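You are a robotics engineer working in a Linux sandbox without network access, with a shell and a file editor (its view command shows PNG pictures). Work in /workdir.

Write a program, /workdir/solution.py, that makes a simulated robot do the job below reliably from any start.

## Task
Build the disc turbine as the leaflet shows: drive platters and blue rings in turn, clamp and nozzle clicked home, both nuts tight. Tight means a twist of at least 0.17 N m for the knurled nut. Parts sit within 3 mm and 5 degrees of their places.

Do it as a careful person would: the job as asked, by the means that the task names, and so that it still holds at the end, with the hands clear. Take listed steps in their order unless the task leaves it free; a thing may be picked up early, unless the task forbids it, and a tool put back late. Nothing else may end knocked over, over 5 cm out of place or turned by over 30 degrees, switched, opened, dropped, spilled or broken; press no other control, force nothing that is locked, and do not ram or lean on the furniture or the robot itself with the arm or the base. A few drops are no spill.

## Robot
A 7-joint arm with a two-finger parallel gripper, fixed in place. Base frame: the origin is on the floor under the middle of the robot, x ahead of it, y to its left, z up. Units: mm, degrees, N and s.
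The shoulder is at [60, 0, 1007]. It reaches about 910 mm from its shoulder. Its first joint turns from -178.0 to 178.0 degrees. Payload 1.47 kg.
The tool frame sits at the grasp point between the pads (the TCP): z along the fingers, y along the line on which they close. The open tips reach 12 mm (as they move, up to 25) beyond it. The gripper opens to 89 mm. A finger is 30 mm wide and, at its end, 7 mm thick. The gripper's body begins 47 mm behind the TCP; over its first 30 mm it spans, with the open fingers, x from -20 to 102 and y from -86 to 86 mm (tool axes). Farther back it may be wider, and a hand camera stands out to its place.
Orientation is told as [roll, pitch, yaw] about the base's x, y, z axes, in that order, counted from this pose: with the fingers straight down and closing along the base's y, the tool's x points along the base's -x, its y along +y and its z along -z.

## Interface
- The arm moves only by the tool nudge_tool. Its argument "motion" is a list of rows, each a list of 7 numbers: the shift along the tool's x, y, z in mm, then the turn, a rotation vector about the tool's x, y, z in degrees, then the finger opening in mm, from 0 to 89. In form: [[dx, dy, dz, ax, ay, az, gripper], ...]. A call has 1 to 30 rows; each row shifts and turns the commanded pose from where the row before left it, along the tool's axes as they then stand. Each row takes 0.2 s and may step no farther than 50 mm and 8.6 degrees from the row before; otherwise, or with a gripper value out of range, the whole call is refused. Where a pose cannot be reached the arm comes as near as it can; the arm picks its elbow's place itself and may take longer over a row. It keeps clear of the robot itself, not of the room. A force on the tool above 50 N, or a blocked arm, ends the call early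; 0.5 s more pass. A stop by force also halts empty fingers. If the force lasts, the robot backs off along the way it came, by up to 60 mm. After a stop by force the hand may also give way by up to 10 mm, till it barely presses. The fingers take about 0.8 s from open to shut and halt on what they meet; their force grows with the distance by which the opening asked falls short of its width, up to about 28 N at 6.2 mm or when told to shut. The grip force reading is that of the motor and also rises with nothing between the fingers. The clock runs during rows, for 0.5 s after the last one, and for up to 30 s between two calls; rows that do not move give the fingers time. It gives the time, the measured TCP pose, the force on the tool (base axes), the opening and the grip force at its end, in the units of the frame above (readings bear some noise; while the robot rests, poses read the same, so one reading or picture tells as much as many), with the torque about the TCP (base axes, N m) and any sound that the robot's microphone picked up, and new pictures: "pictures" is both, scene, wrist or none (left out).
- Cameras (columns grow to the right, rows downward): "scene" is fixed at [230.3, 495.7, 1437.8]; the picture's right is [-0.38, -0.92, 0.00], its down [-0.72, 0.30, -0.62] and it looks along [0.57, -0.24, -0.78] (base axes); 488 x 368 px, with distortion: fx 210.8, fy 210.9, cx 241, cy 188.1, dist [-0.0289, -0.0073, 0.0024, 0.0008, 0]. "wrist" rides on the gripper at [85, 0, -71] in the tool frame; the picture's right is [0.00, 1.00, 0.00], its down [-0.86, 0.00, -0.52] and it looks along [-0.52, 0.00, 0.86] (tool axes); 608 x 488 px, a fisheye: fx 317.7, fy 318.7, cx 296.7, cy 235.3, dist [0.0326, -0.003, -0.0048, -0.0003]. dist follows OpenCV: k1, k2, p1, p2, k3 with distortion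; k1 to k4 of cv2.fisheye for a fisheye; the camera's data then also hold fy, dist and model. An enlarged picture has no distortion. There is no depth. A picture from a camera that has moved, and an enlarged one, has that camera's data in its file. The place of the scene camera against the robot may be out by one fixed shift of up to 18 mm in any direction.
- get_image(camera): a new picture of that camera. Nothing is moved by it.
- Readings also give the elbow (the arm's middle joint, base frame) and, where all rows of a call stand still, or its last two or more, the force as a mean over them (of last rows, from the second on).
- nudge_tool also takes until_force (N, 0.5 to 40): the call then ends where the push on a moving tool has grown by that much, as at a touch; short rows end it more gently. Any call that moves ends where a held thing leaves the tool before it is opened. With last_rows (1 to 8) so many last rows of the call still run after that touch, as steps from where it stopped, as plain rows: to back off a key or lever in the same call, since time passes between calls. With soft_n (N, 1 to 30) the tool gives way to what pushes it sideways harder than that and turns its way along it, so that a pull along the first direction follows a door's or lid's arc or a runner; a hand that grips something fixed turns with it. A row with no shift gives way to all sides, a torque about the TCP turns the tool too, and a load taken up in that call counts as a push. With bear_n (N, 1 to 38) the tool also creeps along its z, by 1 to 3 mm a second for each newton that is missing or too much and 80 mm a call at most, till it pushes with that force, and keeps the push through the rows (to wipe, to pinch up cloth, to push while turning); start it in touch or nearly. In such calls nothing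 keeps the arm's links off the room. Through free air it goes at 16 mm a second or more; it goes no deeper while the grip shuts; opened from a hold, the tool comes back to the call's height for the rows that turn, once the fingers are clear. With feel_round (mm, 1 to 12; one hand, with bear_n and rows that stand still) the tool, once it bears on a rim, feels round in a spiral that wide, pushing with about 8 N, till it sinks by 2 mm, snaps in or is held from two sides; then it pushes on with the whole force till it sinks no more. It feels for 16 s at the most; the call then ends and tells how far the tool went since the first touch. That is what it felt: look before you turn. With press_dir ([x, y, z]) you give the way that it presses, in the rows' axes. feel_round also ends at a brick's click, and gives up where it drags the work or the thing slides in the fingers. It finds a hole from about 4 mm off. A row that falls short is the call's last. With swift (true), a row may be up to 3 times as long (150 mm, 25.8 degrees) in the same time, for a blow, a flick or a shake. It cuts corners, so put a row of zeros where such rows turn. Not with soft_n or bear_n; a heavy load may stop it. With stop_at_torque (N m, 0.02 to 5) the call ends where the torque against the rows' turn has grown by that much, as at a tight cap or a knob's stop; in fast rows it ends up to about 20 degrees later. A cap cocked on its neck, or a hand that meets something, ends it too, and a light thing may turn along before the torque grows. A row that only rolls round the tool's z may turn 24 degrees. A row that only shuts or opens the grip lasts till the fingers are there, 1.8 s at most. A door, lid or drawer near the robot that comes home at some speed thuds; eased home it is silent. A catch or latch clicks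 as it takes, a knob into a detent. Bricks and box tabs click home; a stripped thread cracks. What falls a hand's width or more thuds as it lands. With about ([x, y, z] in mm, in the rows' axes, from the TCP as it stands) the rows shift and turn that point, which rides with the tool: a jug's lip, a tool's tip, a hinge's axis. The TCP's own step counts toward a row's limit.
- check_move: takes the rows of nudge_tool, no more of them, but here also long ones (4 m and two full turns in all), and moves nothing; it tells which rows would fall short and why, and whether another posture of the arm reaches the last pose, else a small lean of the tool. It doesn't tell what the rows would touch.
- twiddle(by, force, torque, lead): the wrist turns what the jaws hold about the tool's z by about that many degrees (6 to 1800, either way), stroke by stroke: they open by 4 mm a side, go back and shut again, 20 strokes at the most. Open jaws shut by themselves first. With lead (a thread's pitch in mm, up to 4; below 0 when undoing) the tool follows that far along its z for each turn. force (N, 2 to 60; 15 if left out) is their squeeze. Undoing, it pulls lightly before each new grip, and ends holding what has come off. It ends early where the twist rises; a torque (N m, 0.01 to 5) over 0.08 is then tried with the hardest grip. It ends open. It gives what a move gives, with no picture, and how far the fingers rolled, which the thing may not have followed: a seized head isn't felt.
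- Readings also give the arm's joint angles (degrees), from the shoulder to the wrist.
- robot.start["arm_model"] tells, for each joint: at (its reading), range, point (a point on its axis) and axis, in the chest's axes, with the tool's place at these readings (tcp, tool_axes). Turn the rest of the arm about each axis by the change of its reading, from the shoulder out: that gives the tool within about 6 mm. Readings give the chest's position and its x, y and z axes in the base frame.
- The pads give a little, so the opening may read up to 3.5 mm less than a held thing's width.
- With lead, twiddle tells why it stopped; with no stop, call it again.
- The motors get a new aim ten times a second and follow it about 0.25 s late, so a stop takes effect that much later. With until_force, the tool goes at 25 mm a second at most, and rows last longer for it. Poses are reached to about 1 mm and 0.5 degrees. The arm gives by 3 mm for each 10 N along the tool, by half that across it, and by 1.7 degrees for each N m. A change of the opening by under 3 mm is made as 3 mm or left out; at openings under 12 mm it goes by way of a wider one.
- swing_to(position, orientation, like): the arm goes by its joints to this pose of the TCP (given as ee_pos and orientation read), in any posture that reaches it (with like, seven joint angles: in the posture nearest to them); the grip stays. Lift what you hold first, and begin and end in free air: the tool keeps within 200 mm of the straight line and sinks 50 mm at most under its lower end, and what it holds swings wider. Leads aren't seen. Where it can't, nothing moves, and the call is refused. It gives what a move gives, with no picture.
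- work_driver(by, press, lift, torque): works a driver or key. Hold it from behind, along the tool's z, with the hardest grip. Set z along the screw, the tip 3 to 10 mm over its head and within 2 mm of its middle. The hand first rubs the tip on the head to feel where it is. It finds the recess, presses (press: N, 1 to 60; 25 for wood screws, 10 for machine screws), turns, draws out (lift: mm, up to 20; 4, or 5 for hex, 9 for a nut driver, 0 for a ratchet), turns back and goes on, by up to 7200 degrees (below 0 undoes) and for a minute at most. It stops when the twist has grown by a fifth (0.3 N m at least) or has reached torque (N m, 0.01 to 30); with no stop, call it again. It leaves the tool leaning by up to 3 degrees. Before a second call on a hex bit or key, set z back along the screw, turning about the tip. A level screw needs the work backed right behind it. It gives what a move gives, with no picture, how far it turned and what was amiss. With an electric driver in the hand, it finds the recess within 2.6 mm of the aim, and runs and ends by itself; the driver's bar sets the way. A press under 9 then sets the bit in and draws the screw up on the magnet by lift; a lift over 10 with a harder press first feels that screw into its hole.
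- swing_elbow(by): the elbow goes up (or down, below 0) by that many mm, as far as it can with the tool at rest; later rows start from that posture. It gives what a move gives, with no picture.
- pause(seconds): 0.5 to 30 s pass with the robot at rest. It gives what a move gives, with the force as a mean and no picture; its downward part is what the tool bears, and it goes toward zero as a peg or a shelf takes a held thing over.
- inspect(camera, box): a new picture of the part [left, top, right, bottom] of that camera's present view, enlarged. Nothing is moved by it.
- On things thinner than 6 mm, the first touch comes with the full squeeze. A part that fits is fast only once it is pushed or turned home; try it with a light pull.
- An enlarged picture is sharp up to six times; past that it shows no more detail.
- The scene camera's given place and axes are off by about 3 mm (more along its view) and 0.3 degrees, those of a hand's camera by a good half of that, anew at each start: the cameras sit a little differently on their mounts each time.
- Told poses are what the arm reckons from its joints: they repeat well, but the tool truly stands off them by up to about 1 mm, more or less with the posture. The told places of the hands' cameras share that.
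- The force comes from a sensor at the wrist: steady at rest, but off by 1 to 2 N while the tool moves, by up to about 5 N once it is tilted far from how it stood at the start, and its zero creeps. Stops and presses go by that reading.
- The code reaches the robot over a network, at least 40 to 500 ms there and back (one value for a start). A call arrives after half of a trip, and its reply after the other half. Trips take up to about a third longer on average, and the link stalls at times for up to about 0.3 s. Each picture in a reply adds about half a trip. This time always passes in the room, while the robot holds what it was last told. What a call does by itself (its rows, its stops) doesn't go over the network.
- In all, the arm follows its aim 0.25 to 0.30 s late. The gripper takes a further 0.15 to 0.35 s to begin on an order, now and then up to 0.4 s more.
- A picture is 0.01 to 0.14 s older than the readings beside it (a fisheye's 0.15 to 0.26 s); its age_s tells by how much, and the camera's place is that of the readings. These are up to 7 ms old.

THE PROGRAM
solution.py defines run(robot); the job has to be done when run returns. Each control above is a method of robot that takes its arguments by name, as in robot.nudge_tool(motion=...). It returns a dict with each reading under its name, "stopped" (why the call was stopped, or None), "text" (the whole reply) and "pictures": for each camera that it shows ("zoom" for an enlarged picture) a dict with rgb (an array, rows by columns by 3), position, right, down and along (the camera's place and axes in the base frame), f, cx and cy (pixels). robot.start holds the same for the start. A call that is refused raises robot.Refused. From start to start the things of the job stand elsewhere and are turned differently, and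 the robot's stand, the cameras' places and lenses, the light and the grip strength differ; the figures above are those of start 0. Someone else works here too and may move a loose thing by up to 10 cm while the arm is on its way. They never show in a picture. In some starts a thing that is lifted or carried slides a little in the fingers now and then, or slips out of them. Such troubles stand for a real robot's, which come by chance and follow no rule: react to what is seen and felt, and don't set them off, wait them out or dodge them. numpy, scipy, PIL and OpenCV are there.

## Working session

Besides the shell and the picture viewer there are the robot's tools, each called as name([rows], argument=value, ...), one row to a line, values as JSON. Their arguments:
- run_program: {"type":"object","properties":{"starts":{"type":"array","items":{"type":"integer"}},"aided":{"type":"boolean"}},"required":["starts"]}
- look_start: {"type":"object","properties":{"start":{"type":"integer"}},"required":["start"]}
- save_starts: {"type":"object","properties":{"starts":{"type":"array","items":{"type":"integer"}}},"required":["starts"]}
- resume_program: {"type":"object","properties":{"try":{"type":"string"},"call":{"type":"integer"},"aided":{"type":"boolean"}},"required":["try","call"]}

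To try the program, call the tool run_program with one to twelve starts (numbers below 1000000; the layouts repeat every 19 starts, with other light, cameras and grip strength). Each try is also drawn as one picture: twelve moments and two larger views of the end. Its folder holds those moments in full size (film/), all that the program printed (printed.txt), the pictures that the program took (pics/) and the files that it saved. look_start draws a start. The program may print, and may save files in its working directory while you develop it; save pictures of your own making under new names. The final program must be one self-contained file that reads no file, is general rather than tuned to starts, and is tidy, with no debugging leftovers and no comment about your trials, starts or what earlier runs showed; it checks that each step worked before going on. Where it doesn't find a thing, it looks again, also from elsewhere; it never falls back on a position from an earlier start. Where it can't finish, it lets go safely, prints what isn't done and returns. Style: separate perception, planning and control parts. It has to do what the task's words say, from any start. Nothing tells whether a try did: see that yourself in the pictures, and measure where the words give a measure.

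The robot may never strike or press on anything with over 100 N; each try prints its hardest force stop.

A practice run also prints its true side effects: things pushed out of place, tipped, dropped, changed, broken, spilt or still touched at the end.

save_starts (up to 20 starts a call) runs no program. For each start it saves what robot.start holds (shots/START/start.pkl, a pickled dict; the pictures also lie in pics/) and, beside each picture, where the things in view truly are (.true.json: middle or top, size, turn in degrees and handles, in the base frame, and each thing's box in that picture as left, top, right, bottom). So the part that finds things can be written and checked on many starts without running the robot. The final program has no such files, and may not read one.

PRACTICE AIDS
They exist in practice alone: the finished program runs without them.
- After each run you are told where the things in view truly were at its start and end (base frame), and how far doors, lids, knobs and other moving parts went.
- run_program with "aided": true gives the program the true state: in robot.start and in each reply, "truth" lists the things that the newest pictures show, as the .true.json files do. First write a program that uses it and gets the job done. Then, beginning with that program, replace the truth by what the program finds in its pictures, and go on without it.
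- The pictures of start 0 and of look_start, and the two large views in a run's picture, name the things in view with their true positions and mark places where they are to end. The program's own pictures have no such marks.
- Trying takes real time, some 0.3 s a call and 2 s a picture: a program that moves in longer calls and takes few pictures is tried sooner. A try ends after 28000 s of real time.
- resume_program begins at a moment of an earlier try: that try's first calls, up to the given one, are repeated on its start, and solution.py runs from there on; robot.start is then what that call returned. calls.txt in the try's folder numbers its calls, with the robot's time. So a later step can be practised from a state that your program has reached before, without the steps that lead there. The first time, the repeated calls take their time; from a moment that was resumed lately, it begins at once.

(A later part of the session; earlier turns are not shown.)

View /workdir/pics/m.png

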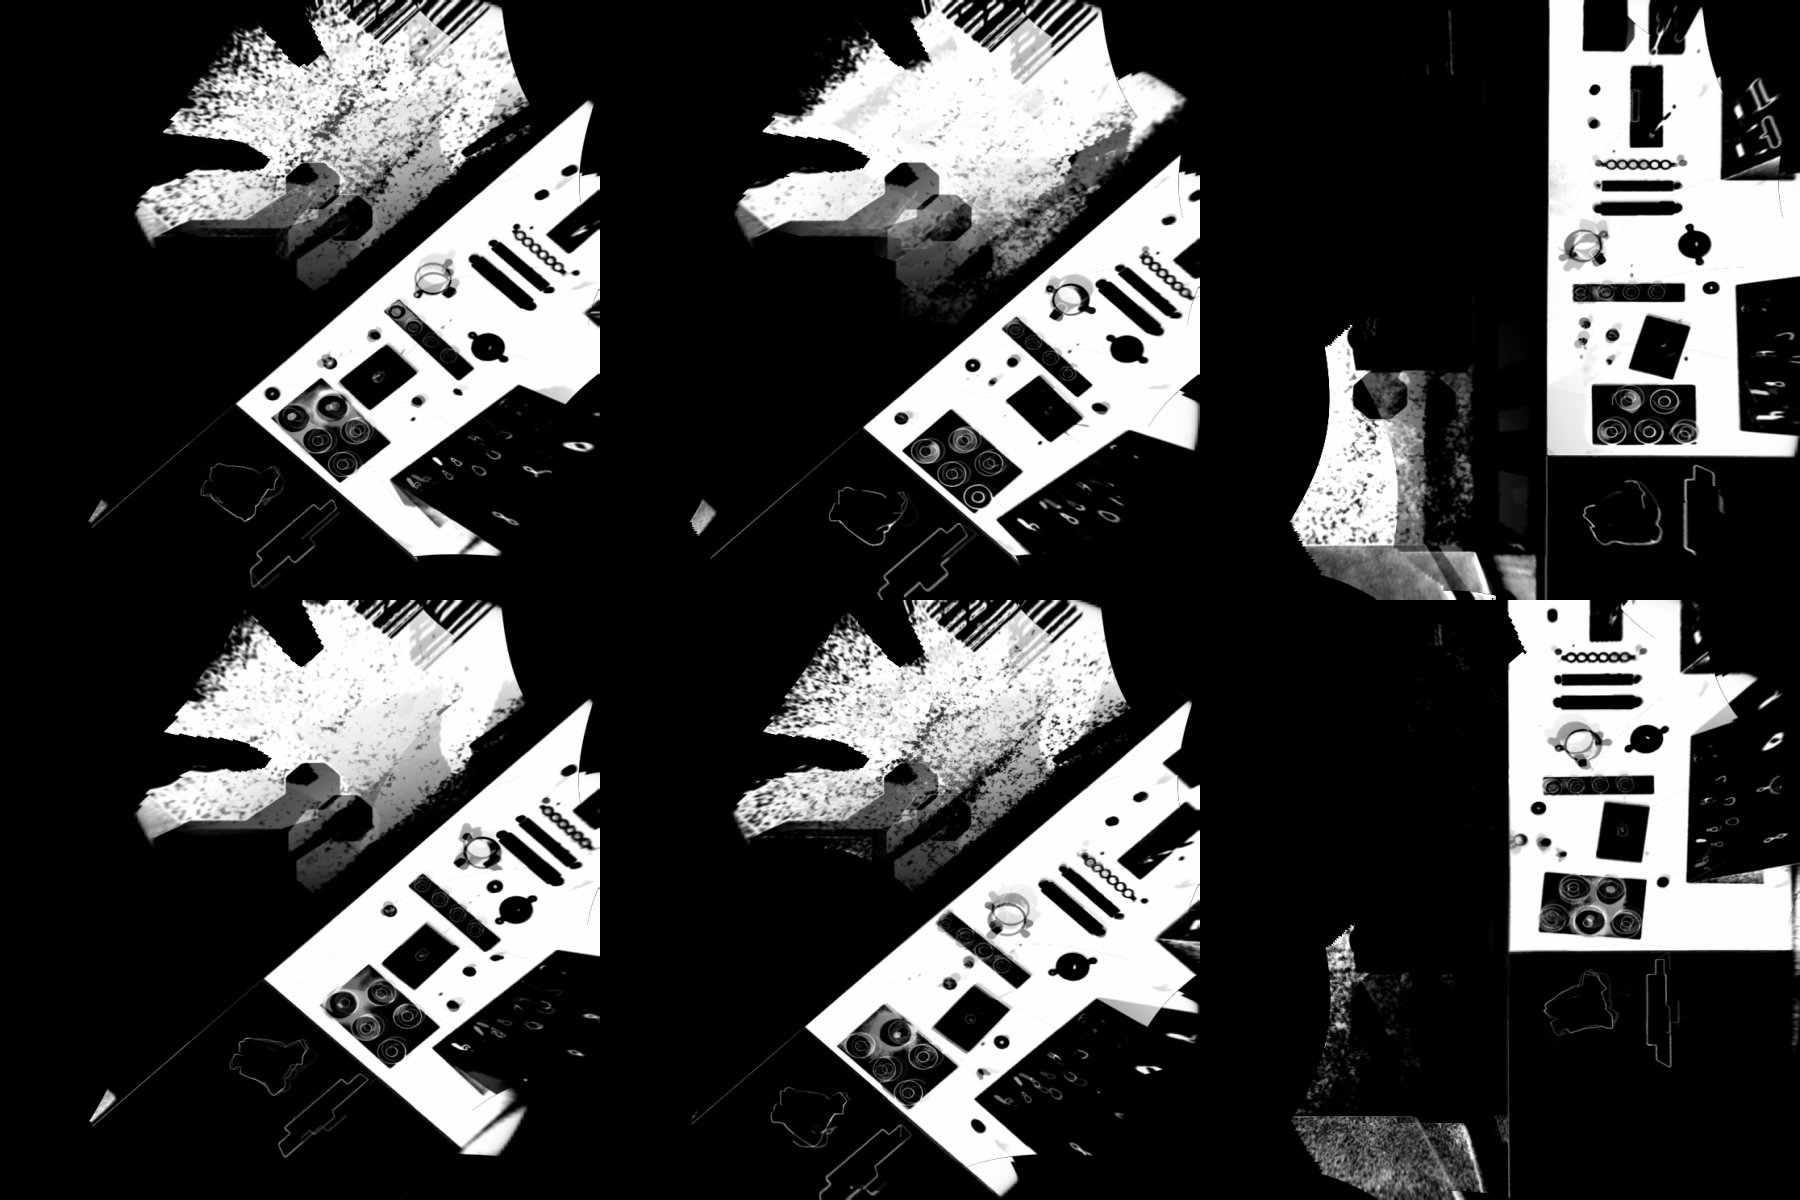

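```bash
cd /workdir && ls -la . src dev runs && cat src/a_head.py src/b_solids.py src/c_parts.py
```

```text
.:
total 40
drwxr-xr-x  8 agent agent 4096 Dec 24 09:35 .
drwxr-xr-x 22 root  root  4096 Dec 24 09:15 ..
drwxr-xr-x  2 agent agent 4096 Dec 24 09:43 dev
drwxr-xr-x  2 agent agent 4096 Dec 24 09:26 pics
drwxr-xr-x 13 agent agent 4096 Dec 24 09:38 runs
drwxr-xr-x 21 agent agent 4096 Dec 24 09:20 shots
-rw-r--r--  1 agent agent 2938 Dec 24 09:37 solution.py
drwxr-xr-x  2 agent agent 4096 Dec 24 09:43 src
drwxr-xr-x  3 agent agent 4096 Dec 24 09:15 start0
-rw-r--r--  1 agent agent  820 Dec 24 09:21 tab.py

dev:
total 52
drwxr-xr-x 2 agent agent 4096 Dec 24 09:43 .
drwxr-xr-x 8 agent agent 4096 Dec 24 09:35 ..
-rw-r--r-- 1 agent agent 2190 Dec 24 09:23 base.py
-rw-r--r-- 1 agent agent 2104 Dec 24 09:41 col.py
-rw-r--r-- 1 agent agent 2951 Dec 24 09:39 dims.py
-rw-r--r-- 1 agent agent 1008 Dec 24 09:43 draw.py
-rw-r--r-- 1 agent agent  919 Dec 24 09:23 e1.py
-rw-r--r-- 1 agent agent 2268 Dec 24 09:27 e2.py
-rw-r--r-- 1 agent agent  748 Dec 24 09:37 e3.py
-rw-r--r-- 1 agent agent 3460 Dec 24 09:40 geo.py
-rw-r--r-- 1 agent agent  290 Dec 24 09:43 lib.py
-rw-r--r-- 1 agent agent  592 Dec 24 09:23 mont.py
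-rw-r--r-- 1 agent agent  903 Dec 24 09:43 tsurvey.py

runs:
total 52
drwxr-xr-x 13 agent agent 4096 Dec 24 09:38 .
drwxr-xr-x  8 agent agent 4096 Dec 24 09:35 ..
drwxr-xr-x  3 agent agent 4096 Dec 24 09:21 002_start1
drwxr-xr-x  4 agent agent 4096 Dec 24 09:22 003_start0
drwxr-xr-x  4 agent agent 4096 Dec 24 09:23 004_start0
drwxr-xr-x  4 agent agent 4096 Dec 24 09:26 005_start0
drwxr-xr-x  4 agent agent 4096 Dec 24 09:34 006_start0
drwxr-xr-x  4 agent agent 4096 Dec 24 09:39 007_start0
drwxr-xr-x  4 agent agent 4096 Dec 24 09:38 007_start1
drwxr-xr-x  4 agent agent 4096 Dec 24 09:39 007_start15
drwxr-xr-x  4 agent agent 4096 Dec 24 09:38 007_start17
drwxr-xr-x  4 agent agent 4096 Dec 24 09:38 007_start6
drwxr-xr-x  4 agent agent 4096 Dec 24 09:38 007_start8

src:
total 52
drwxr-xr-x 2 agent agent  4096 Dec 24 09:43 .
drwxr-xr-x 8 agent agent  4096 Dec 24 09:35 ..
-rw-r--r-- 1 agent agent  2174 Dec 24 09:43 a_head.py
-rw-r--r-- 1 agent agent  7478 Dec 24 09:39 b_solids.py
-rw-r--r-- 1 agent agent  4218 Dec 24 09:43 c_parts.py
-rw-r--r-- 1 agent agent  6699 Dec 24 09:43 d_view.py
-rw-r--r-- 1 agent agent 12534 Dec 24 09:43 e_fit.py
"""Builds the disc turbine of the leaflet with one arm and its wrist camera.

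Order: hub, five platters with four rings between them, clamp, casing, nozzle, cover, two nuts.
Lengths are in mm, angles in degrees, forces in N. Poses are 4 x 4 matrices in the base frame.
"""
from dataclasses import dataclass
from functools import cached_property, lru_cache

import cv2
import numpy as np
from scipy.spatial.transform import Rotation

# ======================================================================================
# Geometry
# ======================================================================================

UP = np.array([0.0, 0.0, 1.0])
FINGERS_DOWN = np.diag([-1.0, 1.0, -1.0])


def make_pose(position=(0, 0, 0), axes=None):
    pose = np.eye(4)
    pose[:3, 3] = position
    if axes is not None:
        pose[:3, :3] = axes
    return pose


def turn(vector):
    """Rotation matrix of a rotation vector given in degrees."""
    return Rotation.from_rotvec(np.asarray(vector, float), degrees=True).as_matrix()


def turn_vector(axes):
    return Rotation.from_matrix(axes).as_rotvec(degrees=True)


def upright(x, y, z, yaw=0.0):
    return make_pose((x, y, z), turn((0, 0, yaw)))


def shifted(pose, shift):
    return make_pose(pose[:3, 3] + shift, pose[:3, :3])


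def raised(pose, height):
    return shifted(pose, UP * height)


def inverse(pose):
    return make_pose(-pose[:3, :3].T @ pose[:3, 3], pose[:3, :3].T)


def carry(pose, points):
    """Points of a frame, told in the frame in which that frame has the given pose."""
    return np.asarray(points, float) @ pose[:3, :3].T + pose[:3, 3]


def yaw_of(pose):
    return float(np.degrees(np.arctan2(pose[1, 0], pose[0, 0])))


def tilt_of(pose):
    return float(np.degrees(np.arccos(np.clip(abs(pose[2, 2]), 0, 1))))


def wrap(angle, period=360.0):
    return (angle + period / 2) % period - period / 2


def heading(angle):
    return np.array([np.cos(np.radians(angle)), np.sin(np.radians(angle)), 0.0])


def unit(vectors):
    return vectors / (np.linalg.norm(vectors, axis=-1, keepdims=True) + 1e-12)


def flat_distance(a, b):
    return float(np.linalg.norm(a[:2, 3] - b[:2, 3]))


# ======================================================================================
# Shapes of the parts
# ======================================================================================

SKIN = 0.2  # solids are shrunk by this much so that they do not hide their own edges


def slab_span(start, step, low, high):
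    step = np.where(np.abs(step) < 1e-9, 1e-9, step)
    a, b = (low - start) / step, (high - start) / step
    return np.minimum(a, b), np.maximum(a, b)


def line_samples(a, b, spacing):
    a, b = np.asarray(a, float), np.asarray(b, float)
    count = max(1, int(np.linalg.norm(b - a) / spacing))
    along = (np.arange(count)[:, None] + 0.5) / count
    return a + along * (b - a), np.tile(unit(b - a), (count, 1))


class Tube:
    """An upright cylinder, with a bore and a chamfered top edge if given."""

    def __init__(self, radius, low, high, bore=0.0, at=(0.0, 0.0), chamfer=0.0):
        self.radius, self.low, self.high = radius, low, high
        self.bore, self.at, self.chamfer = bore, np.array(at, float), chamfer

    def edges(self, spacing):
        """Yields the points of each edge, their tangents, and whether it is a chamfer's edge."""
        rims = [(self.radius, self.low, False), (self.radius, self.high - self.chamfer, self.chamfer > 0)]
        if self.chamfer:
            rims.append((self.radius - self.chamfer, self.high, True))
        if self.bore:
            rims += [(self.bore, self.low, False), (self.bore, self.high, False)]
        for radius, z, bevel in rims:
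            angle = np.linspace(0, 2 * np.pi, 4 * max(4, round(1.57 * round(radius) / spacing)), False)
            radial = np.c_[np.cos(angle), np.sin(angle), 0 * angle]
            yield radial * radius + (*self.at, z), np.cross(UP, radial), bevel

    def outline(self, eye, spacing):
        """Yields the two lines along which the wall turns away from the eye."""
        to_eye = eye[:2] - self.at
        distance = np.linalg.norm(to_eye)
        if distance > self.radius * 1.1 and self.high - self.low > 4.5:
            for side in (-1, 1):
                angle = np.arctan2(to_eye[1], to_eye[0]) + side * np.arccos(self.radius / distance)
                foot = self.at + self.radius * np.array([np.cos(angle), np.sin(angle)])
                yield line_samples((*foot, self.low), (*foot, self.high - self.chamfer), spacing)

    def contains(self, points):
        radius = np.linalg.norm(points[:, :2] - self.at, axis=1)
        return ((radius < self.radius) & (radius >= self.bore)
                & (points[:, 2] > self.low) & (points[:, 2] < self.high))

    def blocks(self, points, rays):
        """Which of the unit rays from the points run through this solid."""
        start, step = points[:, :2] - self.at, rays[:, :2]
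        square = (step * step).sum(1) + 1e-12
        middle = -(start * step).sum(1) / square
        miss = ((start + middle[:, None] * step) ** 2).sum(1)

        def half_chord(radius):
            return np.sqrt(np.maximum(radius ** 2 - miss, 0) / square)

        hole = half_chord(self.bore + SKIN) if self.bore else 0.0
        hit = np.zeros(len(points), bool)
        for radius, high in {(self.radius, self.high - self.chamfer), (self.radius - self.chamfer, self.high)}:
            enter, leave = slab_span(points[:, 2], rays[:, 2], self.low, high - SKIN)
            chord = half_chord(radius - SKIN)
            enter = np.maximum(np.maximum(enter, middle - chord), 0)
            leave = np.minimum(leave, middle + chord)
            hit |= (leave > enter) & ((enter < middle - hole) | (leave > middle + hole))
        return hit


class Prism:
    """An upright prism over a convex polygon whose corners run counter-clockwise."""

    def __init__(self, corners, low, high, chamfer=0.0):
        self.corners, self.low, self.high, self.chamfer = np.array(corners, float), low, high, chamfer
        sides = unit(np.roll(self.corners, -1, 0) - self.corners)
        self.normals = np.c_[sides[:, 1], -sides[:, 0]]
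        self.offsets = (self.normals * self.corners).sum(1)

    def edges(self, spacing):
        shoulder = self.high - self.chamfer
        rims = [(self.corners, self.low, False), (self.corners, shoulder, self.chamfer > 0)]
        if self.chamfer:
            mitre = self.normals + np.roll(self.normals, 1, 0)
            mitre /= (mitre * self.normals).sum(1, keepdims=True)
            rims.append((self.corners - self.chamfer * mitre, self.high, True))
        for corners, z, bevel in rims:
            for a, b in zip(corners, np.roll(corners, -1, 0)):
                yield *line_samples((*a, z), (*b, z), spacing), bevel
        for corner in self.corners:
            yield *line_samples((*corner, self.low), (*corner, shoulder), spacing), False

    def outline(self, eye, spacing):
        return ()

    def contains(self, points):
        return ((points[:, :2] @ self.normals.T < self.offsets).all(1)
                & (points[:, 2] > self.low) & (points[:, 2] < self.high))

    def blocks(self, points, rays):
        enter, leave = slab_span(points[:, 2], rays[:, 2], self.low, self.high - self.chamfer / 2 - SKIN)
        side_in, side_out = slab_span(points[:, :2] @ self.normals.T, rays[:, :2] @ self.normals.T,
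                                      -1e6, self.offsets - SKIN)
        return np.minimum(leave, side_out.min(1)) > np.maximum(np.maximum(enter, side_in.max(1)), 0)


def block(x0, x1, y0, y1, low, high, chamfer=0.0):
    return Prism([(x0, y0), (x1, y0), (x1, y1), (x0, y1)], low, high, chamfer)


def hexagon(across_flats, low, high, chamfer):
    return Prism([heading(60 * k)[:2] * across_flats / np.sqrt(3) for k in range(6)], low, high, chamfer)


class Shape:
    """Solids in a part's own frame, whose origin is the middle of its underside."""

    def __init__(self, solids, clear=(), spacing=1.0):
        self.opaque, self.solids, self.spacing = list(solids), [*solids, *clear], spacing
        points, tangents = [], []
        for solid in self.solids:
            for rim, tangent, bevel in solid.edges(spacing):
                real = bevel | self.has_edge(rim, tangent)
                points.append(rim[real])
                tangents.append(tangent[real])
        self.points, self.tangents = np.vstack(points), np.vstack(tangents)
        self.height = float(self.points[:, 2].max())
        self.radius = float(np.linalg.norm(self.points[:, :2], axis=1).max())

    def contains(self, points):
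        return np.any([solid.contains(points) for solid in self.solids], 0)

    def has_edge(self, points, tangents):
        """False where an edge of one solid lies inside another one or flush with it."""
        side = unit(np.cross(tangents, (1e-3, 2e-3, 1.0)))
        other = np.cross(tangents, side)
        angles = np.radians(np.arange(7.5, 360, 15))
        filled = np.mean([self.contains(points + 0.3 * (np.cos(a) * side + np.sin(a) * other)) for a in angles], 0)
        return (np.abs(filled - 0.5) > 0.1) & (filled < 0.95)

    def hides(self, points, eye):
        rays = unit(eye - points)
        return np.any([solid.blocks(points, rays) for solid in self.opaque], 0)

    def visible_edges(self, eye):
        lines = [(self.points, self.tangents)]
        for solid in self.solids:
            lines += solid.outline(eye, self.spacing)
        points, tangents = (np.vstack(column) for column in zip(*lines))
        seen = ~self.hides(points, eye)
        return points[seen], tangents[seen]


BENCH_HEIGHT = 740.0  # nominal; measured by touch before any part is picked up
PLATE_TOP, COLLAR_TOP, SPINDLE_TOP, STUD_TOP = 16.0, 19.5, 53.2, 79.0
STUD_X, INLET_Y = 52.0, -51.0
FLANGE_TOP, HUB_SHOULDER, HUB_TOP = 4.0, 31.5, 37.5
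CASING_TOP, INLET_TOP, SPIGOT_LENGTH, COVER_THICKNESS = 44.7, 45.1, 8.5, 6.0
WIDEST_OPENING = 89.0


def ears(radius, web, height):
    return [solid for side in (-1, 1) for solid in (
        Tube(radius, 0, height, 3.6, at=(side * STUD_X, 0)),
        block(42 * side - 4, 42 * side + 4, -web, web, 0, height))]


@dataclass(frozen=True, eq=False)
class Kind:
    """What is known of one sort of part."""
    name: str
    count: int
    shape: Shape
    colour: str               # of the round face by which it is spotted
    face: tuple               # middle of that face
    face_radii: tuple
    width: float = 0.0        # between the fingers
    tips: float = 0.0         # height of the finger tips over its underside when it is held
    period: float = 0.0       # turn after which it looks the same; 0 if it is round
    grip_yaws: tuple = ()     # turns of the hand against the part; any if there are none
    rests: tuple = (0.0,)     # heights over the bench at which it is looked for


BASE = Kind("base", 1, Shape(
    [block(-79.9, 79.9, -54.95, 54.95, 4.5, 14.4), Tube(10.6, PLATE_TOP, COLLAR_TOP),
     Tube(2.97, COLLAR_TOP, SPINDLE_TOP, chamfer=1.0),
     *(Tube(2.97, PLATE_TOP, STUD_TOP, at=(x, 0), chamfer=1.0) for x in (-STUD_X, STUD_X))], spacing=1.5),
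    "brass", (0, 0, COLLAR_TOP), (0, 10.6), period=180)
HUB = Kind("hub", 1, Shape(
    [Tube(16.95, 0, FLANGE_TOP, 3.3), Tube(12.1, FLANGE_TOP, HUB_SHOULDER, 3.3, chamfer=1.8),
     Tube(7.0, HUB_SHOULDER, HUB_TOP, 3.3, chamfer=1.2)]),
    "grey", (0, 0, 15), (0, 15), width=24.2, tips=10.0)
PLATTER = Kind("platter", 5, Shape([Tube(32.47, 0, 1.8, 12.52)]),
               "grey", (0, 0, 1.8), (12.5, 32.5), width=65.0, tips=-2.6, rests=(21.0,))
RING = Kind("ring", 4, Shape([Tube(16.97, 0, 4.0, 13.0)]),
            "blue", (0, 0, 3.5), (13, 17), width=34.0, tips=-0.5, rests=(18.0,))
CLAMP = Kind("clamp", 1, Shape([Tube(16.46, 0, 3.4, 13.0), Tube(16.46, 3.4, 9.0, 7.35)]),
             "red", (0, 0, 7), (7.3, 16.5), width=33.0, tips=1.8)
CASING = Kind("casing", 1, Shape(
    [block(-8.9, 8.9, -58.9, -39.3, 0, 38.8), Tube(8.0, 38.8, INLET_TOP, 5.9, at=(0, INLET_Y))],
    clear=[Tube(39.95, 0, CASING_TOP, 35.0), *ears(9.0, 6.0, CASING_TOP)], spacing=2.0),
    "brass", (0, INLET_Y + 1, 30), (0, 10), width=80.0, tips=22.0, period=360, grip_yaws=(45, 135, 225, 315))
NOZZLE = Kind("nozzle", 1, Shape(
    [Tube(4.3, 0, SPIGOT_LENGTH), hexagon(14.0, SPIGOT_LENGTH, 17.5, 0.9), Tube(3.4, 17.5, 31.5, 2.15),
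     Tube(4.3, 23.0, 23.5, 3.0), Tube(4.3, 27.5, 28.0, 3.0)], spacing=0.7),
    "brass", (0, 0, 17), (0, 7.5), width=14.0, tips=10.5, period=60, grip_yaws=tuple(range(0, 360, 60)))
COVER = Kind("cover", 1, Shape(
    [Tube(39.95, 0, COVER_THICKNESS, 9.9), Tube(15.0, COVER_THICKNESS, 22.0, 9.9),
     *ears(9.95, 7.0, COVER_THICKNESS)], spacing=1.5),
    "dark", (0, 0, 6), (0, 40), width=30.0, tips=8.5, period=180)
NUT = Kind("nut", 2, Shape([Tube(7.0, 0, 10.0, 3.35), Tube(11.68, 10.0, 21.0, 3.35)], spacing=0.8),
           "brass", (0, 0, 18), (0, 11.7), width=23.4, tips=10.0)
KINDS = (BASE, CASING, COVER, PLATTER, RING, CLAMP, HUB, NUT, NOZZLE)


@dataclass(eq=False)
class Thing:
    kind: Kind
    pose: np.ndarray
    score: float = 0.0


def tip_reach(opening):
    """How far the finger tips stand out beyond the TCP: the fingers swing on 55 mm links."""
    return float(np.sqrt(55.0 ** 2 - (35.5 - (WIDEST_OPENING - opening) / 2) ** 2) - 29.7)


@lru_cache(maxsize=None)
def hand_shape(opening):
    """Fingers, links and body of the gripper in the tool frame."""
    tip, solids = tip_reach(opening), [block(-40, 40, -62, 62, -130, -50)]
    for side in (-1, 1):
        for half, inner, outer, back, front in ((16, 0, 10, 48, -0.7), (18, 0, 24, 62, 48), (22, -8, 46, 90, 60)):
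            span = sorted(side * (opening / 2 - 0.5 + y) for y in (inner, outer))
            solids.append(block(-half, half, *span, tip - back, tip - front))
    return Shape(solids, spacing=5.0)
```

```bash
cd /workdir && cat src/d_view.py src/e_fit.py
```

```text
# ======================================================================================
# Perception
# ======================================================================================


def told_camera(picture):
    axes = np.column_stack([picture["right"], picture["down"], picture["along"]])
    return make_pose(picture["position"], Rotation.from_matrix(axes).as_matrix())


class View:
    """One wrist picture, the pose of its camera and the shapes known to stand in its way."""

    def __init__(self, rgb, focal, centre, fisheye, camera, blockers):
        self.rgb, self.focal, self.centre, self.fisheye = rgb, focal, centre, fisheye
        self.camera, self.blockers = camera, list(blockers)
        tone = cv2.GaussianBlur(rgb.astype(np.float32), (0, 0), 0.8)
        self.slope_x = cv2.Sobel(tone, cv2.CV_32F, 1, 0, scale=0.125)
        self.slope_y = cv2.Sobel(tone, cv2.CV_32F, 0, 1, scale=0.125)
        self.grain = float(np.median(np.linalg.norm(self.slope_x[::2, ::2], axis=2))) + 0.3

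    @classmethod
    def of(cls, picture, mount_error, blockers):
        return cls(np.asarray(picture["rgb"], np.uint8),
                   np.array([picture["f"], picture.get("fy", picture["f"])], float),
                   np.array([picture["cx"], picture["cy"]], float),
                   np.array(picture["dist"], float) if picture.get("model") == "fisheye" else None,
                   told_camera(picture) @ mount_error, blockers)

    def reduced(self, point, pixels_per_mm):
        """The same view with at most the given resolution at a point."""
        factor = pixels_per_mm / self.pixels_per_mm(point)
        if factor > 0.85:
            return self
        rgb = cv2.resize(self.rgb, None, fx=factor, fy=factor, interpolation=cv2.INTER_AREA)
        return View(rgb, self.focal * factor, (self.centre + 0.5) * factor - 0.5, self.fisheye,
                    self.camera, self.blockers)

    @property
    def eye(self):
        return self.camera[:3, 3]

    def bend(self, angle):
        """Distance from the picture's centre, in focal lengths, of a ray at this angle (radians)."""
        if self.fisheye is None:
            return np.tan(np.minimum(angle, 1.5))
        return angle * np.polyval([*self.fisheye[::-1], 1.0], np.minimum(angle, 1.3) ** 2)

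    def project(self, points):
        local = carry(inverse(self.camera), points)
        off_axis = np.hypot(local[..., 0], local[..., 1]) + 1e-9
        spread = self.bend(np.arctan2(off_axis, local[..., 2])) / off_axis
        return self.centre + self.focal * local[..., :2] * spread[..., None]

    def rays(self, pixels):
        flat = (pixels - self.centre) / self.focal
        angles = np.linspace(0, 1.4, 300)
        angle = np.interp(np.linalg.norm(flat, axis=1), self.bend(angles), angles)
        return np.c_[unit(flat) * np.sin(angle)[:, None], np.cos(angle)] @ self.camera[:3, :3].T

    def shows(self, pixels, margin=4):
        rows, columns = self.rgb.shape[:2]
        inside = ((pixels >= margin) & (pixels <= (columns - 1 - margin, rows - 1 - margin))).all(-1)
        if self.fisheye is not None:
            inside &= np.linalg.norm((pixels - self.centre) / self.focal, axis=-1) < 1.05
        return inside

    def unblocked(self, points, blockers=()):
        seen = np.ones(len(points), bool)
        for shape, pose in (*self.blockers, *blockers):
            back = inverse(pose)
            seen &= ~shape.hides(carry(back, points), carry(back, self.eye))
        return seen

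    @cached_property
    def open_area(self):
        """1 for each pixel that looks past the hand, else 0."""
        rows, columns = self.rgb.shape[:2]
        grid = np.stack(np.meshgrid(np.arange(2, columns, 4), np.arange(2, rows, 4)), -1)
        pixels = grid.reshape(-1, 2)
        free = self.shows(pixels, 1) & self.unblocked(self.eye + 400 * self.rays(pixels))
        free = cv2.erode(free.reshape(grid.shape[:2]).astype(np.float32), np.ones((3, 3)))
        return cv2.resize(free, (columns, rows))

    def pixels_per_mm(self, point):
        step = self.project(point + np.vstack([np.zeros(3), self.camera[:3, 0]]))
        return float(np.linalg.norm(step[1] - step[0]))

    def edges_of(self, shape, pose, blockers=()):
        """The edge points of a shape that this picture shows, their pixels and the edges' normals."""
        points, tangents = shape.visible_edges(carry(inverse(pose), self.eye))
        points, tangents = carry(pose, points), tangents @ pose[:3, :3].T
        pixels = self.project(points)
        run = self.project(points + 0.1 * tangents) - pixels
        keep = self.shows(pixels) & self.unblocked(points, blockers)
        keep &= np.linalg.norm(run, axis=1) > 0.025 * self.pixels_per_mm(pose[:3, 3])
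        return points[keep], pixels[keep], unit(np.c_[-run[:, 1], run[:, 0]])[keep]

    def contrast(self, pixels, normals):
        """Colour change across and along edges, at a grid of pixels with one row for each normal."""
        grid = pixels.astype(np.float32)
        slope_x = cv2.remap(self.slope_x, grid, None, cv2.INTER_LINEAR)
        slope_y = cv2.remap(self.slope_y, grid, None, cv2.INTER_LINEAR)
        nx, ny = (normals[:, k, None, None].astype(np.float32) for k in (0, 1))
        across, along = slope_x * nx + slope_y * ny, slope_y * nx - slope_x * ny
        return (np.sqrt(np.einsum("ijk,ijk->ij", across, across)),
                np.sqrt(np.einsum("ijk,ijk->ij", along, along)))

    def edge_strength(self, pixels, normals):
        """From 0 to 1: how plainly an edge with the given normal runs through each pixel."""
        across, along = self.contrast(pixels, normals)
        return across ** 2 / (across ** 2 + (3.0 * along) ** 2 + (2.5 * self.grain) ** 2)

    def nearest_edges(self, pixels, normals, reach):
        """Distance along each normal to the likeliest edge within reach, and a weight for it."""
        steps = np.linspace(-reach, reach, 2 * int(np.ceil(reach / 0.5)) + 1)
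        grid = pixels[:, None] + steps[None, :, None] * normals[:, None]
        across = cv2.blur(self.contrast(grid, normals)[0], (3, 1))
        strength = self.edge_strength(grid, normals)[:, 1:-1]
        before, here, after = across[:, :-2], across[:, 1:-1], across[:, 2:]
        merit = ((here >= before) & (here > after)) * strength * np.sqrt(here)
        best = np.arange(len(pixels)), (merit * np.exp(-1.5 * (steps[1:-1] / reach) ** 2)).argmax(1)
        bend = np.minimum(before[best] - 2 * here[best] + after[best], -1e-9)
        fraction = np.clip(0.5 * (before[best] - after[best]) / bend, -0.5, 0.5)
        return steps[1:-1][best[1]] + fraction * (steps[1] - steps[0]), strength[best] * (merit[best] > 0)


def grid_of(*axes):
    """All combinations of the values given for shift x, y, z and turn x, y, z."""
    axes = (*axes, *[0.0] * (6 - len(axes)))
    return np.stack(np.meshgrid(*axes, indexing="ij"), -1).reshape(-1, 6).astype(float)


def around(span, step):
    return step * np.arange(-int(span / step), int(span / step) + 1)


class Matcher:
    """Lays the edges of one shape onto the edges in some views."""

    def __init__(self, views, shape, blockers=(), pivot=None, axes=np.eye(3)):
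        """Poses are changed by shifts along the axes and by turns about them at the part's pivot."""
        self.views, self.shape, self.blockers, self.axes = list(views), shape, list(blockers), axes
        self.pivot = np.array((0, 0, shape.height / 2) if pivot is None else pivot, float)

    def reduced(self, pose, pixels_per_mm):
        views = [view.reduced(carry(pose, self.pivot), pixels_per_mm) for view in self.views]
        return Matcher(views, self.shape, self.blockers, self.pivot, self.axes)

    def changed(self, pose, change):
        pivot, rotation = carry(pose, self.pivot), turn(self.axes @ change[3:])
        return make_pose(pivot + self.axes @ change[:3] + rotation @ (pose[:3, 3] - pivot), rotation @ pose[:3, :3])

    def change_between(self, start, end):
        return np.r_[(carry(end, self.pivot) - carry(start, self.pivot)) @ self.axes,
                     turn_vector(end[:3, :3] @ start[:3, :3].T) @ self.axes]

    def score(self, pose):
        """From 0 to 1: the share of the shape's visible edges that the views bear out."""
        found = []
        for view in self.views:
            _, pixels, normals = view.edges_of(self.shape, pose, self.blockers)
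            if len(pixels):
                play = max(0.8, 0.25 * view.pixels_per_mm(carry(pose, self.pivot)))
                offset, weight = view.nearest_edges(pixels, normals, 2.5 * play)
                found.extend(weight * np.exp(-0.5 * (offset / play) ** 2))
        return float(np.sum(found) / max(len(found), 0.15 * len(self.shape.points)))

    def scan(self, pose, changes, keep=1):
        """The best of many small changes of a pose, as pairs of merit and pose."""
        pivot = carry(pose, self.pivot)
        rotations, shifts = turn(changes[:, 3:] @ self.axes.T), changes[:, :3] @ self.axes.T
        total, count = np.zeros(len(changes)), 10
        for view in self.views:
            points, _, normals = view.edges_of(self.shape, pose, self.blockers)
            if len(points):
                every = 1 + len(points) // 250
                moved = np.einsum("cij,pj->pci", rotations, points[::every] - pivot) + pivot + shifts
                total += view.edge_strength(view.project(moved), normals[::every]).sum(0)
                count += len(moved)
        best = []
        for _ in range(keep):
            index = total.argmax()
            best.append((total[index] / count, self.changed(pose, changes[index])))
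            total[np.linalg.norm((changes - changes[index]) * (1, 1, 1, 0.2, 0.2, 0.2), axis=1) < 2.1] = -1
        return best

    def equations(self, view, pose, reach):
        """Edge points, the directions in which they should move, by how many mm, and weights."""
        points, pixels, normals = view.edges_of(self.shape, pose, self.blockers)
        if not len(points):
            return points, points, np.zeros(0), np.zeros(0)
        scale = view.pixels_per_mm(carry(pose, self.pivot))
        reach = max(1.5, reach * scale)
        offset, weight = view.nearest_edges(pixels, normals, reach)
        pull = np.stack([((view.project(points + 0.01 * axis) - pixels) * normals).sum(1) for axis in np.eye(3)], 1)
        noise = np.hypot(1.0 / scale, 0.25)
        return points, pull * 100 / scale, offset / scale, weight / (1 + (3 * offset / reach) ** 2) / noise ** 2

    def leverage(self, points, pull, pose):
        moment = np.cross(points - carry(pose, self.pivot), pull)
        return np.c_[pull @ self.axes, np.radians(moment @ self.axes)]

    def refine(self, pose, slack, reaches=(1.5, 1.0, 0.7, 0.5, 0.35), expected=None):
        """Least-squares fit; slack tells how far each of the six values may stray from the expected pose."""
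        expected = pose if expected is None else expected
        stiffness = np.diag(1.0 / np.square(slack))
        for reach in reaches:
            left, right = stiffness.copy(), stiffness @ self.change_between(pose, expected)
            for view in self.views:
                points, pull, offset, weight = self.equations(view, pose, reach)
                rows = self.leverage(points, pull, pose)
                left += rows.T @ (rows * weight[:, None])
                right += rows.T @ (offset * weight)
            pose = self.changed(pose, np.linalg.solve(left, right))
        return pose

    def best_fit(self, guesses, changes, slack, keep=1, tries=3):
        """Scans round each guess, refines the most promising poses and gives the best with its score."""
        coarse = self.reduced(guesses[0], 1.3)
        leads = [lead for guess in guesses for lead in coarse.scan(guess, changes, keep)]
        leads.sort(key=lambda lead: -lead[0])
        fits = [self.refine(pose, slack) for _, pose in leads[:tries]]
        return max(((pose, self.score(pose)) for pose in fits), key=lambda fit: fit[1])


def calibrate_camera(views, base_pose):
    """Fits the base and the error of the camera's mount to views from several sides."""
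    matcher, told = Matcher(views, BASE.shape), [view.camera for view in views]
    stiffness = np.diag(1.0 / np.square([20, 20, 20, 0.03, 0.03, 10, 1.5, 1.5, 1.5, 0.08, 0.08, 0.08]))
    error = np.zeros(6)
    for reach in (3.0, 2.5, 2.0, 1.5, 1.0, 0.7, 0.5, 0.5):
        left, right = stiffness.copy(), stiffness @ np.r_[np.zeros(6), -error]
        for view in views:
            points, pull, offset, weight = matcher.equations(view, base_pose, reach)
            axes = view.camera[:3, :3]
            rows = np.c_[matcher.leverage(points, pull, base_pose),
                         -pull @ axes, -np.radians(np.cross(points - view.eye, pull) @ axes)]
            left += rows.T @ (rows * weight[:, None])
            right += rows.T @ (offset * weight)
        unseen = np.r_[np.zeros(6), told[0][2, :3], np.zeros(3)]
        change = np.linalg.solve(left + 1e4 * np.outer(unseen, unseen), right)
        base_pose, error = matcher.changed(base_pose, change[:6]), error + change[6:]
        for view, camera in zip(views, told):
            view.camera = camera @ make_pose(error[:3], turn(error[3:]))
    return make_pose(error[:3], turn(error[3:])), base_pose, matcher.score(base_pose)


def white_of(views):
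    """The colour cast, read from the gripper's white body at the foot of whole wrist pictures."""
    patches = [view.rgb[-len(view.rgb) // 12:].reshape(-1, 3).astype(float) for view in views]
    colours = np.array([np.median(patch[patch[:, 1] >= np.median(patch[:, 1])], 0) for patch in patches])
    return np.median(colours / colours[:, 1:2], 0)


def ramp(values, zero, one):
    return np.clip((values - zero) / (one - zero), 0, 1)


def colour_layer(view, colour, white):
    """From 0 to 1 for each pixel: how well it matches the named colour."""
    red, green, blue = cv2.split(np.log(view.rgb.astype(np.float32) / white.astype(np.float32) + 4))
    if colour == "red":
        return ramp(red - green, 0.3, 0.6) * ramp(green - blue, 0.5, 0.3)
    if colour == "blue":
        return ramp(blue - red, 0.1, 0.45)
    if colour == "brass":
        return ramp(green - blue - 0.5 * (red - green), 0.17, 0.38) * ramp(red - green, 0.5, 0.35)
    if colour == "grey":
        return ramp(red - blue, 0.2, -0.02)
    shade = np.percentile(green[::8, ::8], 80) - green
    if colour == "dark":
        return ramp(shade, 0.2, 0.8) * ramp(np.abs(red - blue), 0.45, 0.25)
    warmth = cv2.blur(red - blue, (3, 3))
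    return ramp(warmth, 0.04, 0.09) * ramp(warmth, 0.3, 0.24) * ramp(shade, 0.9, 0.6)


class TopView:
    """Colour maps of level planes, put together from whole wrist pictures."""
    CELL, COARSE = 2.0, 4

    def __init__(self, views, white):
        self.views, self.white, self.layers = views, white, {}
        eyes = np.array([view.eye[:2] for view in views])
        self.corner = eyes.min(0) - 420
        size = np.ceil((eyes.max(0) + 420 - self.corner) / (self.CELL * self.COARSE)).astype(int)
        nodes = np.stack(np.meshgrid(np.arange(size[0]), np.arange(size[1])), -1)
        self.nodes = self.corner + self.CELL * (self.COARSE * (nodes + 0.5) - 0.5)

    def layer(self, colour, height):
        key = colour, round(height)
        if key not in self.layers:
            points = np.dstack([self.nodes, np.full(self.nodes.shape[:2], height)])
            total = weights = 0.0
            for view in self.views:
                steepness = np.maximum(unit(view.eye - points)[..., 2] - 0.45, 0) ** 2
                maps = cv2.resize(np.dstack([view.project(points), steepness]).astype(np.float32), None,
                                  fx=self.COARSE, fy=self.COARSE)
                pixels = np.ascontiguousarray(maps[..., :2])
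                weight = maps[..., 2] * cv2.remap(view.open_area, pixels, None, cv2.INTER_LINEAR)
                image = cv2.blur(colour_layer(view, colour, self.white), (3, 3))
                total = total + weight * cv2.remap(image, pixels, None, cv2.INTER_LINEAR)
                weights = weights + weight
            self.layers[key] = total / (weights + 1e-5)
        return self.layers[key]

    def read(self, layer, points):
        cells = np.rint((np.asarray(points)[..., :2] - self.corner) / self.CELL).astype(int)
        cells = np.clip(cells, 0, np.array(layer.shape[::-1]) - 1)
        return layer[cells[..., 1], cells[..., 0]]

    def spots(self, colour, height, radii, most):
        """Middles of the rings or discs of a colour that stand out best from their surroundings."""
        inner, outer = radii
        offsets = around(outer + 14, self.CELL)
        radius = np.hypot(*np.meshgrid(offsets, offsets))
        face = (radius >= inner) & (radius <= outer)
        rest = (radius < inner - 3) | ((radius > outer + 4) & (radius < outer + 13))
        merit = cv2.filter2D(self.layer(colour, height), -1, (face / face.sum() - rest / rest.sum()).astype(np.float32))
        for _ in range(most):
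            _, best, _, cell = cv2.minMaxLoc(merit)
            if best < 0.15:
                return
            yield np.array([*(self.corner + self.CELL * np.array(cell)), height]), best
            cv2.circle(merit, cell, int((outer + 8) / self.CELL), 0.0, -1)

    def views_of(self, point, most=3):
        """The views that show a point best."""
        def quality(view):
            pixel = view.project(point)
            if not view.shows(pixel, 12):
                return 0.0
            return view.open_area[int(pixel[1]), int(pixel[0])] / np.linalg.norm(view.eye - point)

        ranked = sorted(self.views, key=quality, reverse=True)[:most]
        return [view for view in ranked if quality(view) > 0.7 * quality(ranked[0])]


ON_BENCH = (5, 5, 1.0, 0.02, 0.02, 10)


def find_things(top, kind, bench, known=()):
    """Candidates for a kind of part that stand clear of the known things, the likeliest first."""
    blockers = [(thing.kind.shape, thing.pose) for thing in known]
    yaws = np.arange(0, max(kind.period, 1), 20 if kind is NOZZLE else 12)
    changes = grid_of(around(3, 1.5), around(3, 1.5), 0, 0, 0, around(4, 2) if len(yaws) > 3 else 0)
    found = []
    for rest in kind.rests:
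        for point, merit in top.spots(kind.colour, bench + rest + kind.face[2], kind.face_radii, kind.count + 11):
            views = top.views_of(point)
            if not views or any(occupies(thing, point) for thing in known):
                continue
            near = [blocker for blocker in blockers if np.linalg.norm(blocker[1][:2, 3] - point[:2]) < 110]
            guesses = [make_pose(point, turn((0, 0, yaw))) @ make_pose(np.negative(kind.face)) for yaw in yaws]
            pose, score = Matcher(views, kind.shape, near, kind.face).best_fit(guesses, changes, ON_BENCH, tries=2)
            found.append(Thing(kind, pose, score))
            found[-1].merit = merit
    return sorted(found, key=lambda thing: -thing.score)


def occupies(thing, point):
    """Whether a point lies over the face by which a thing was spotted."""
    return np.linalg.norm((carry(thing.pose, thing.kind.face) - point)[:2]) < thing.kind.face_radii[1] + 6
```

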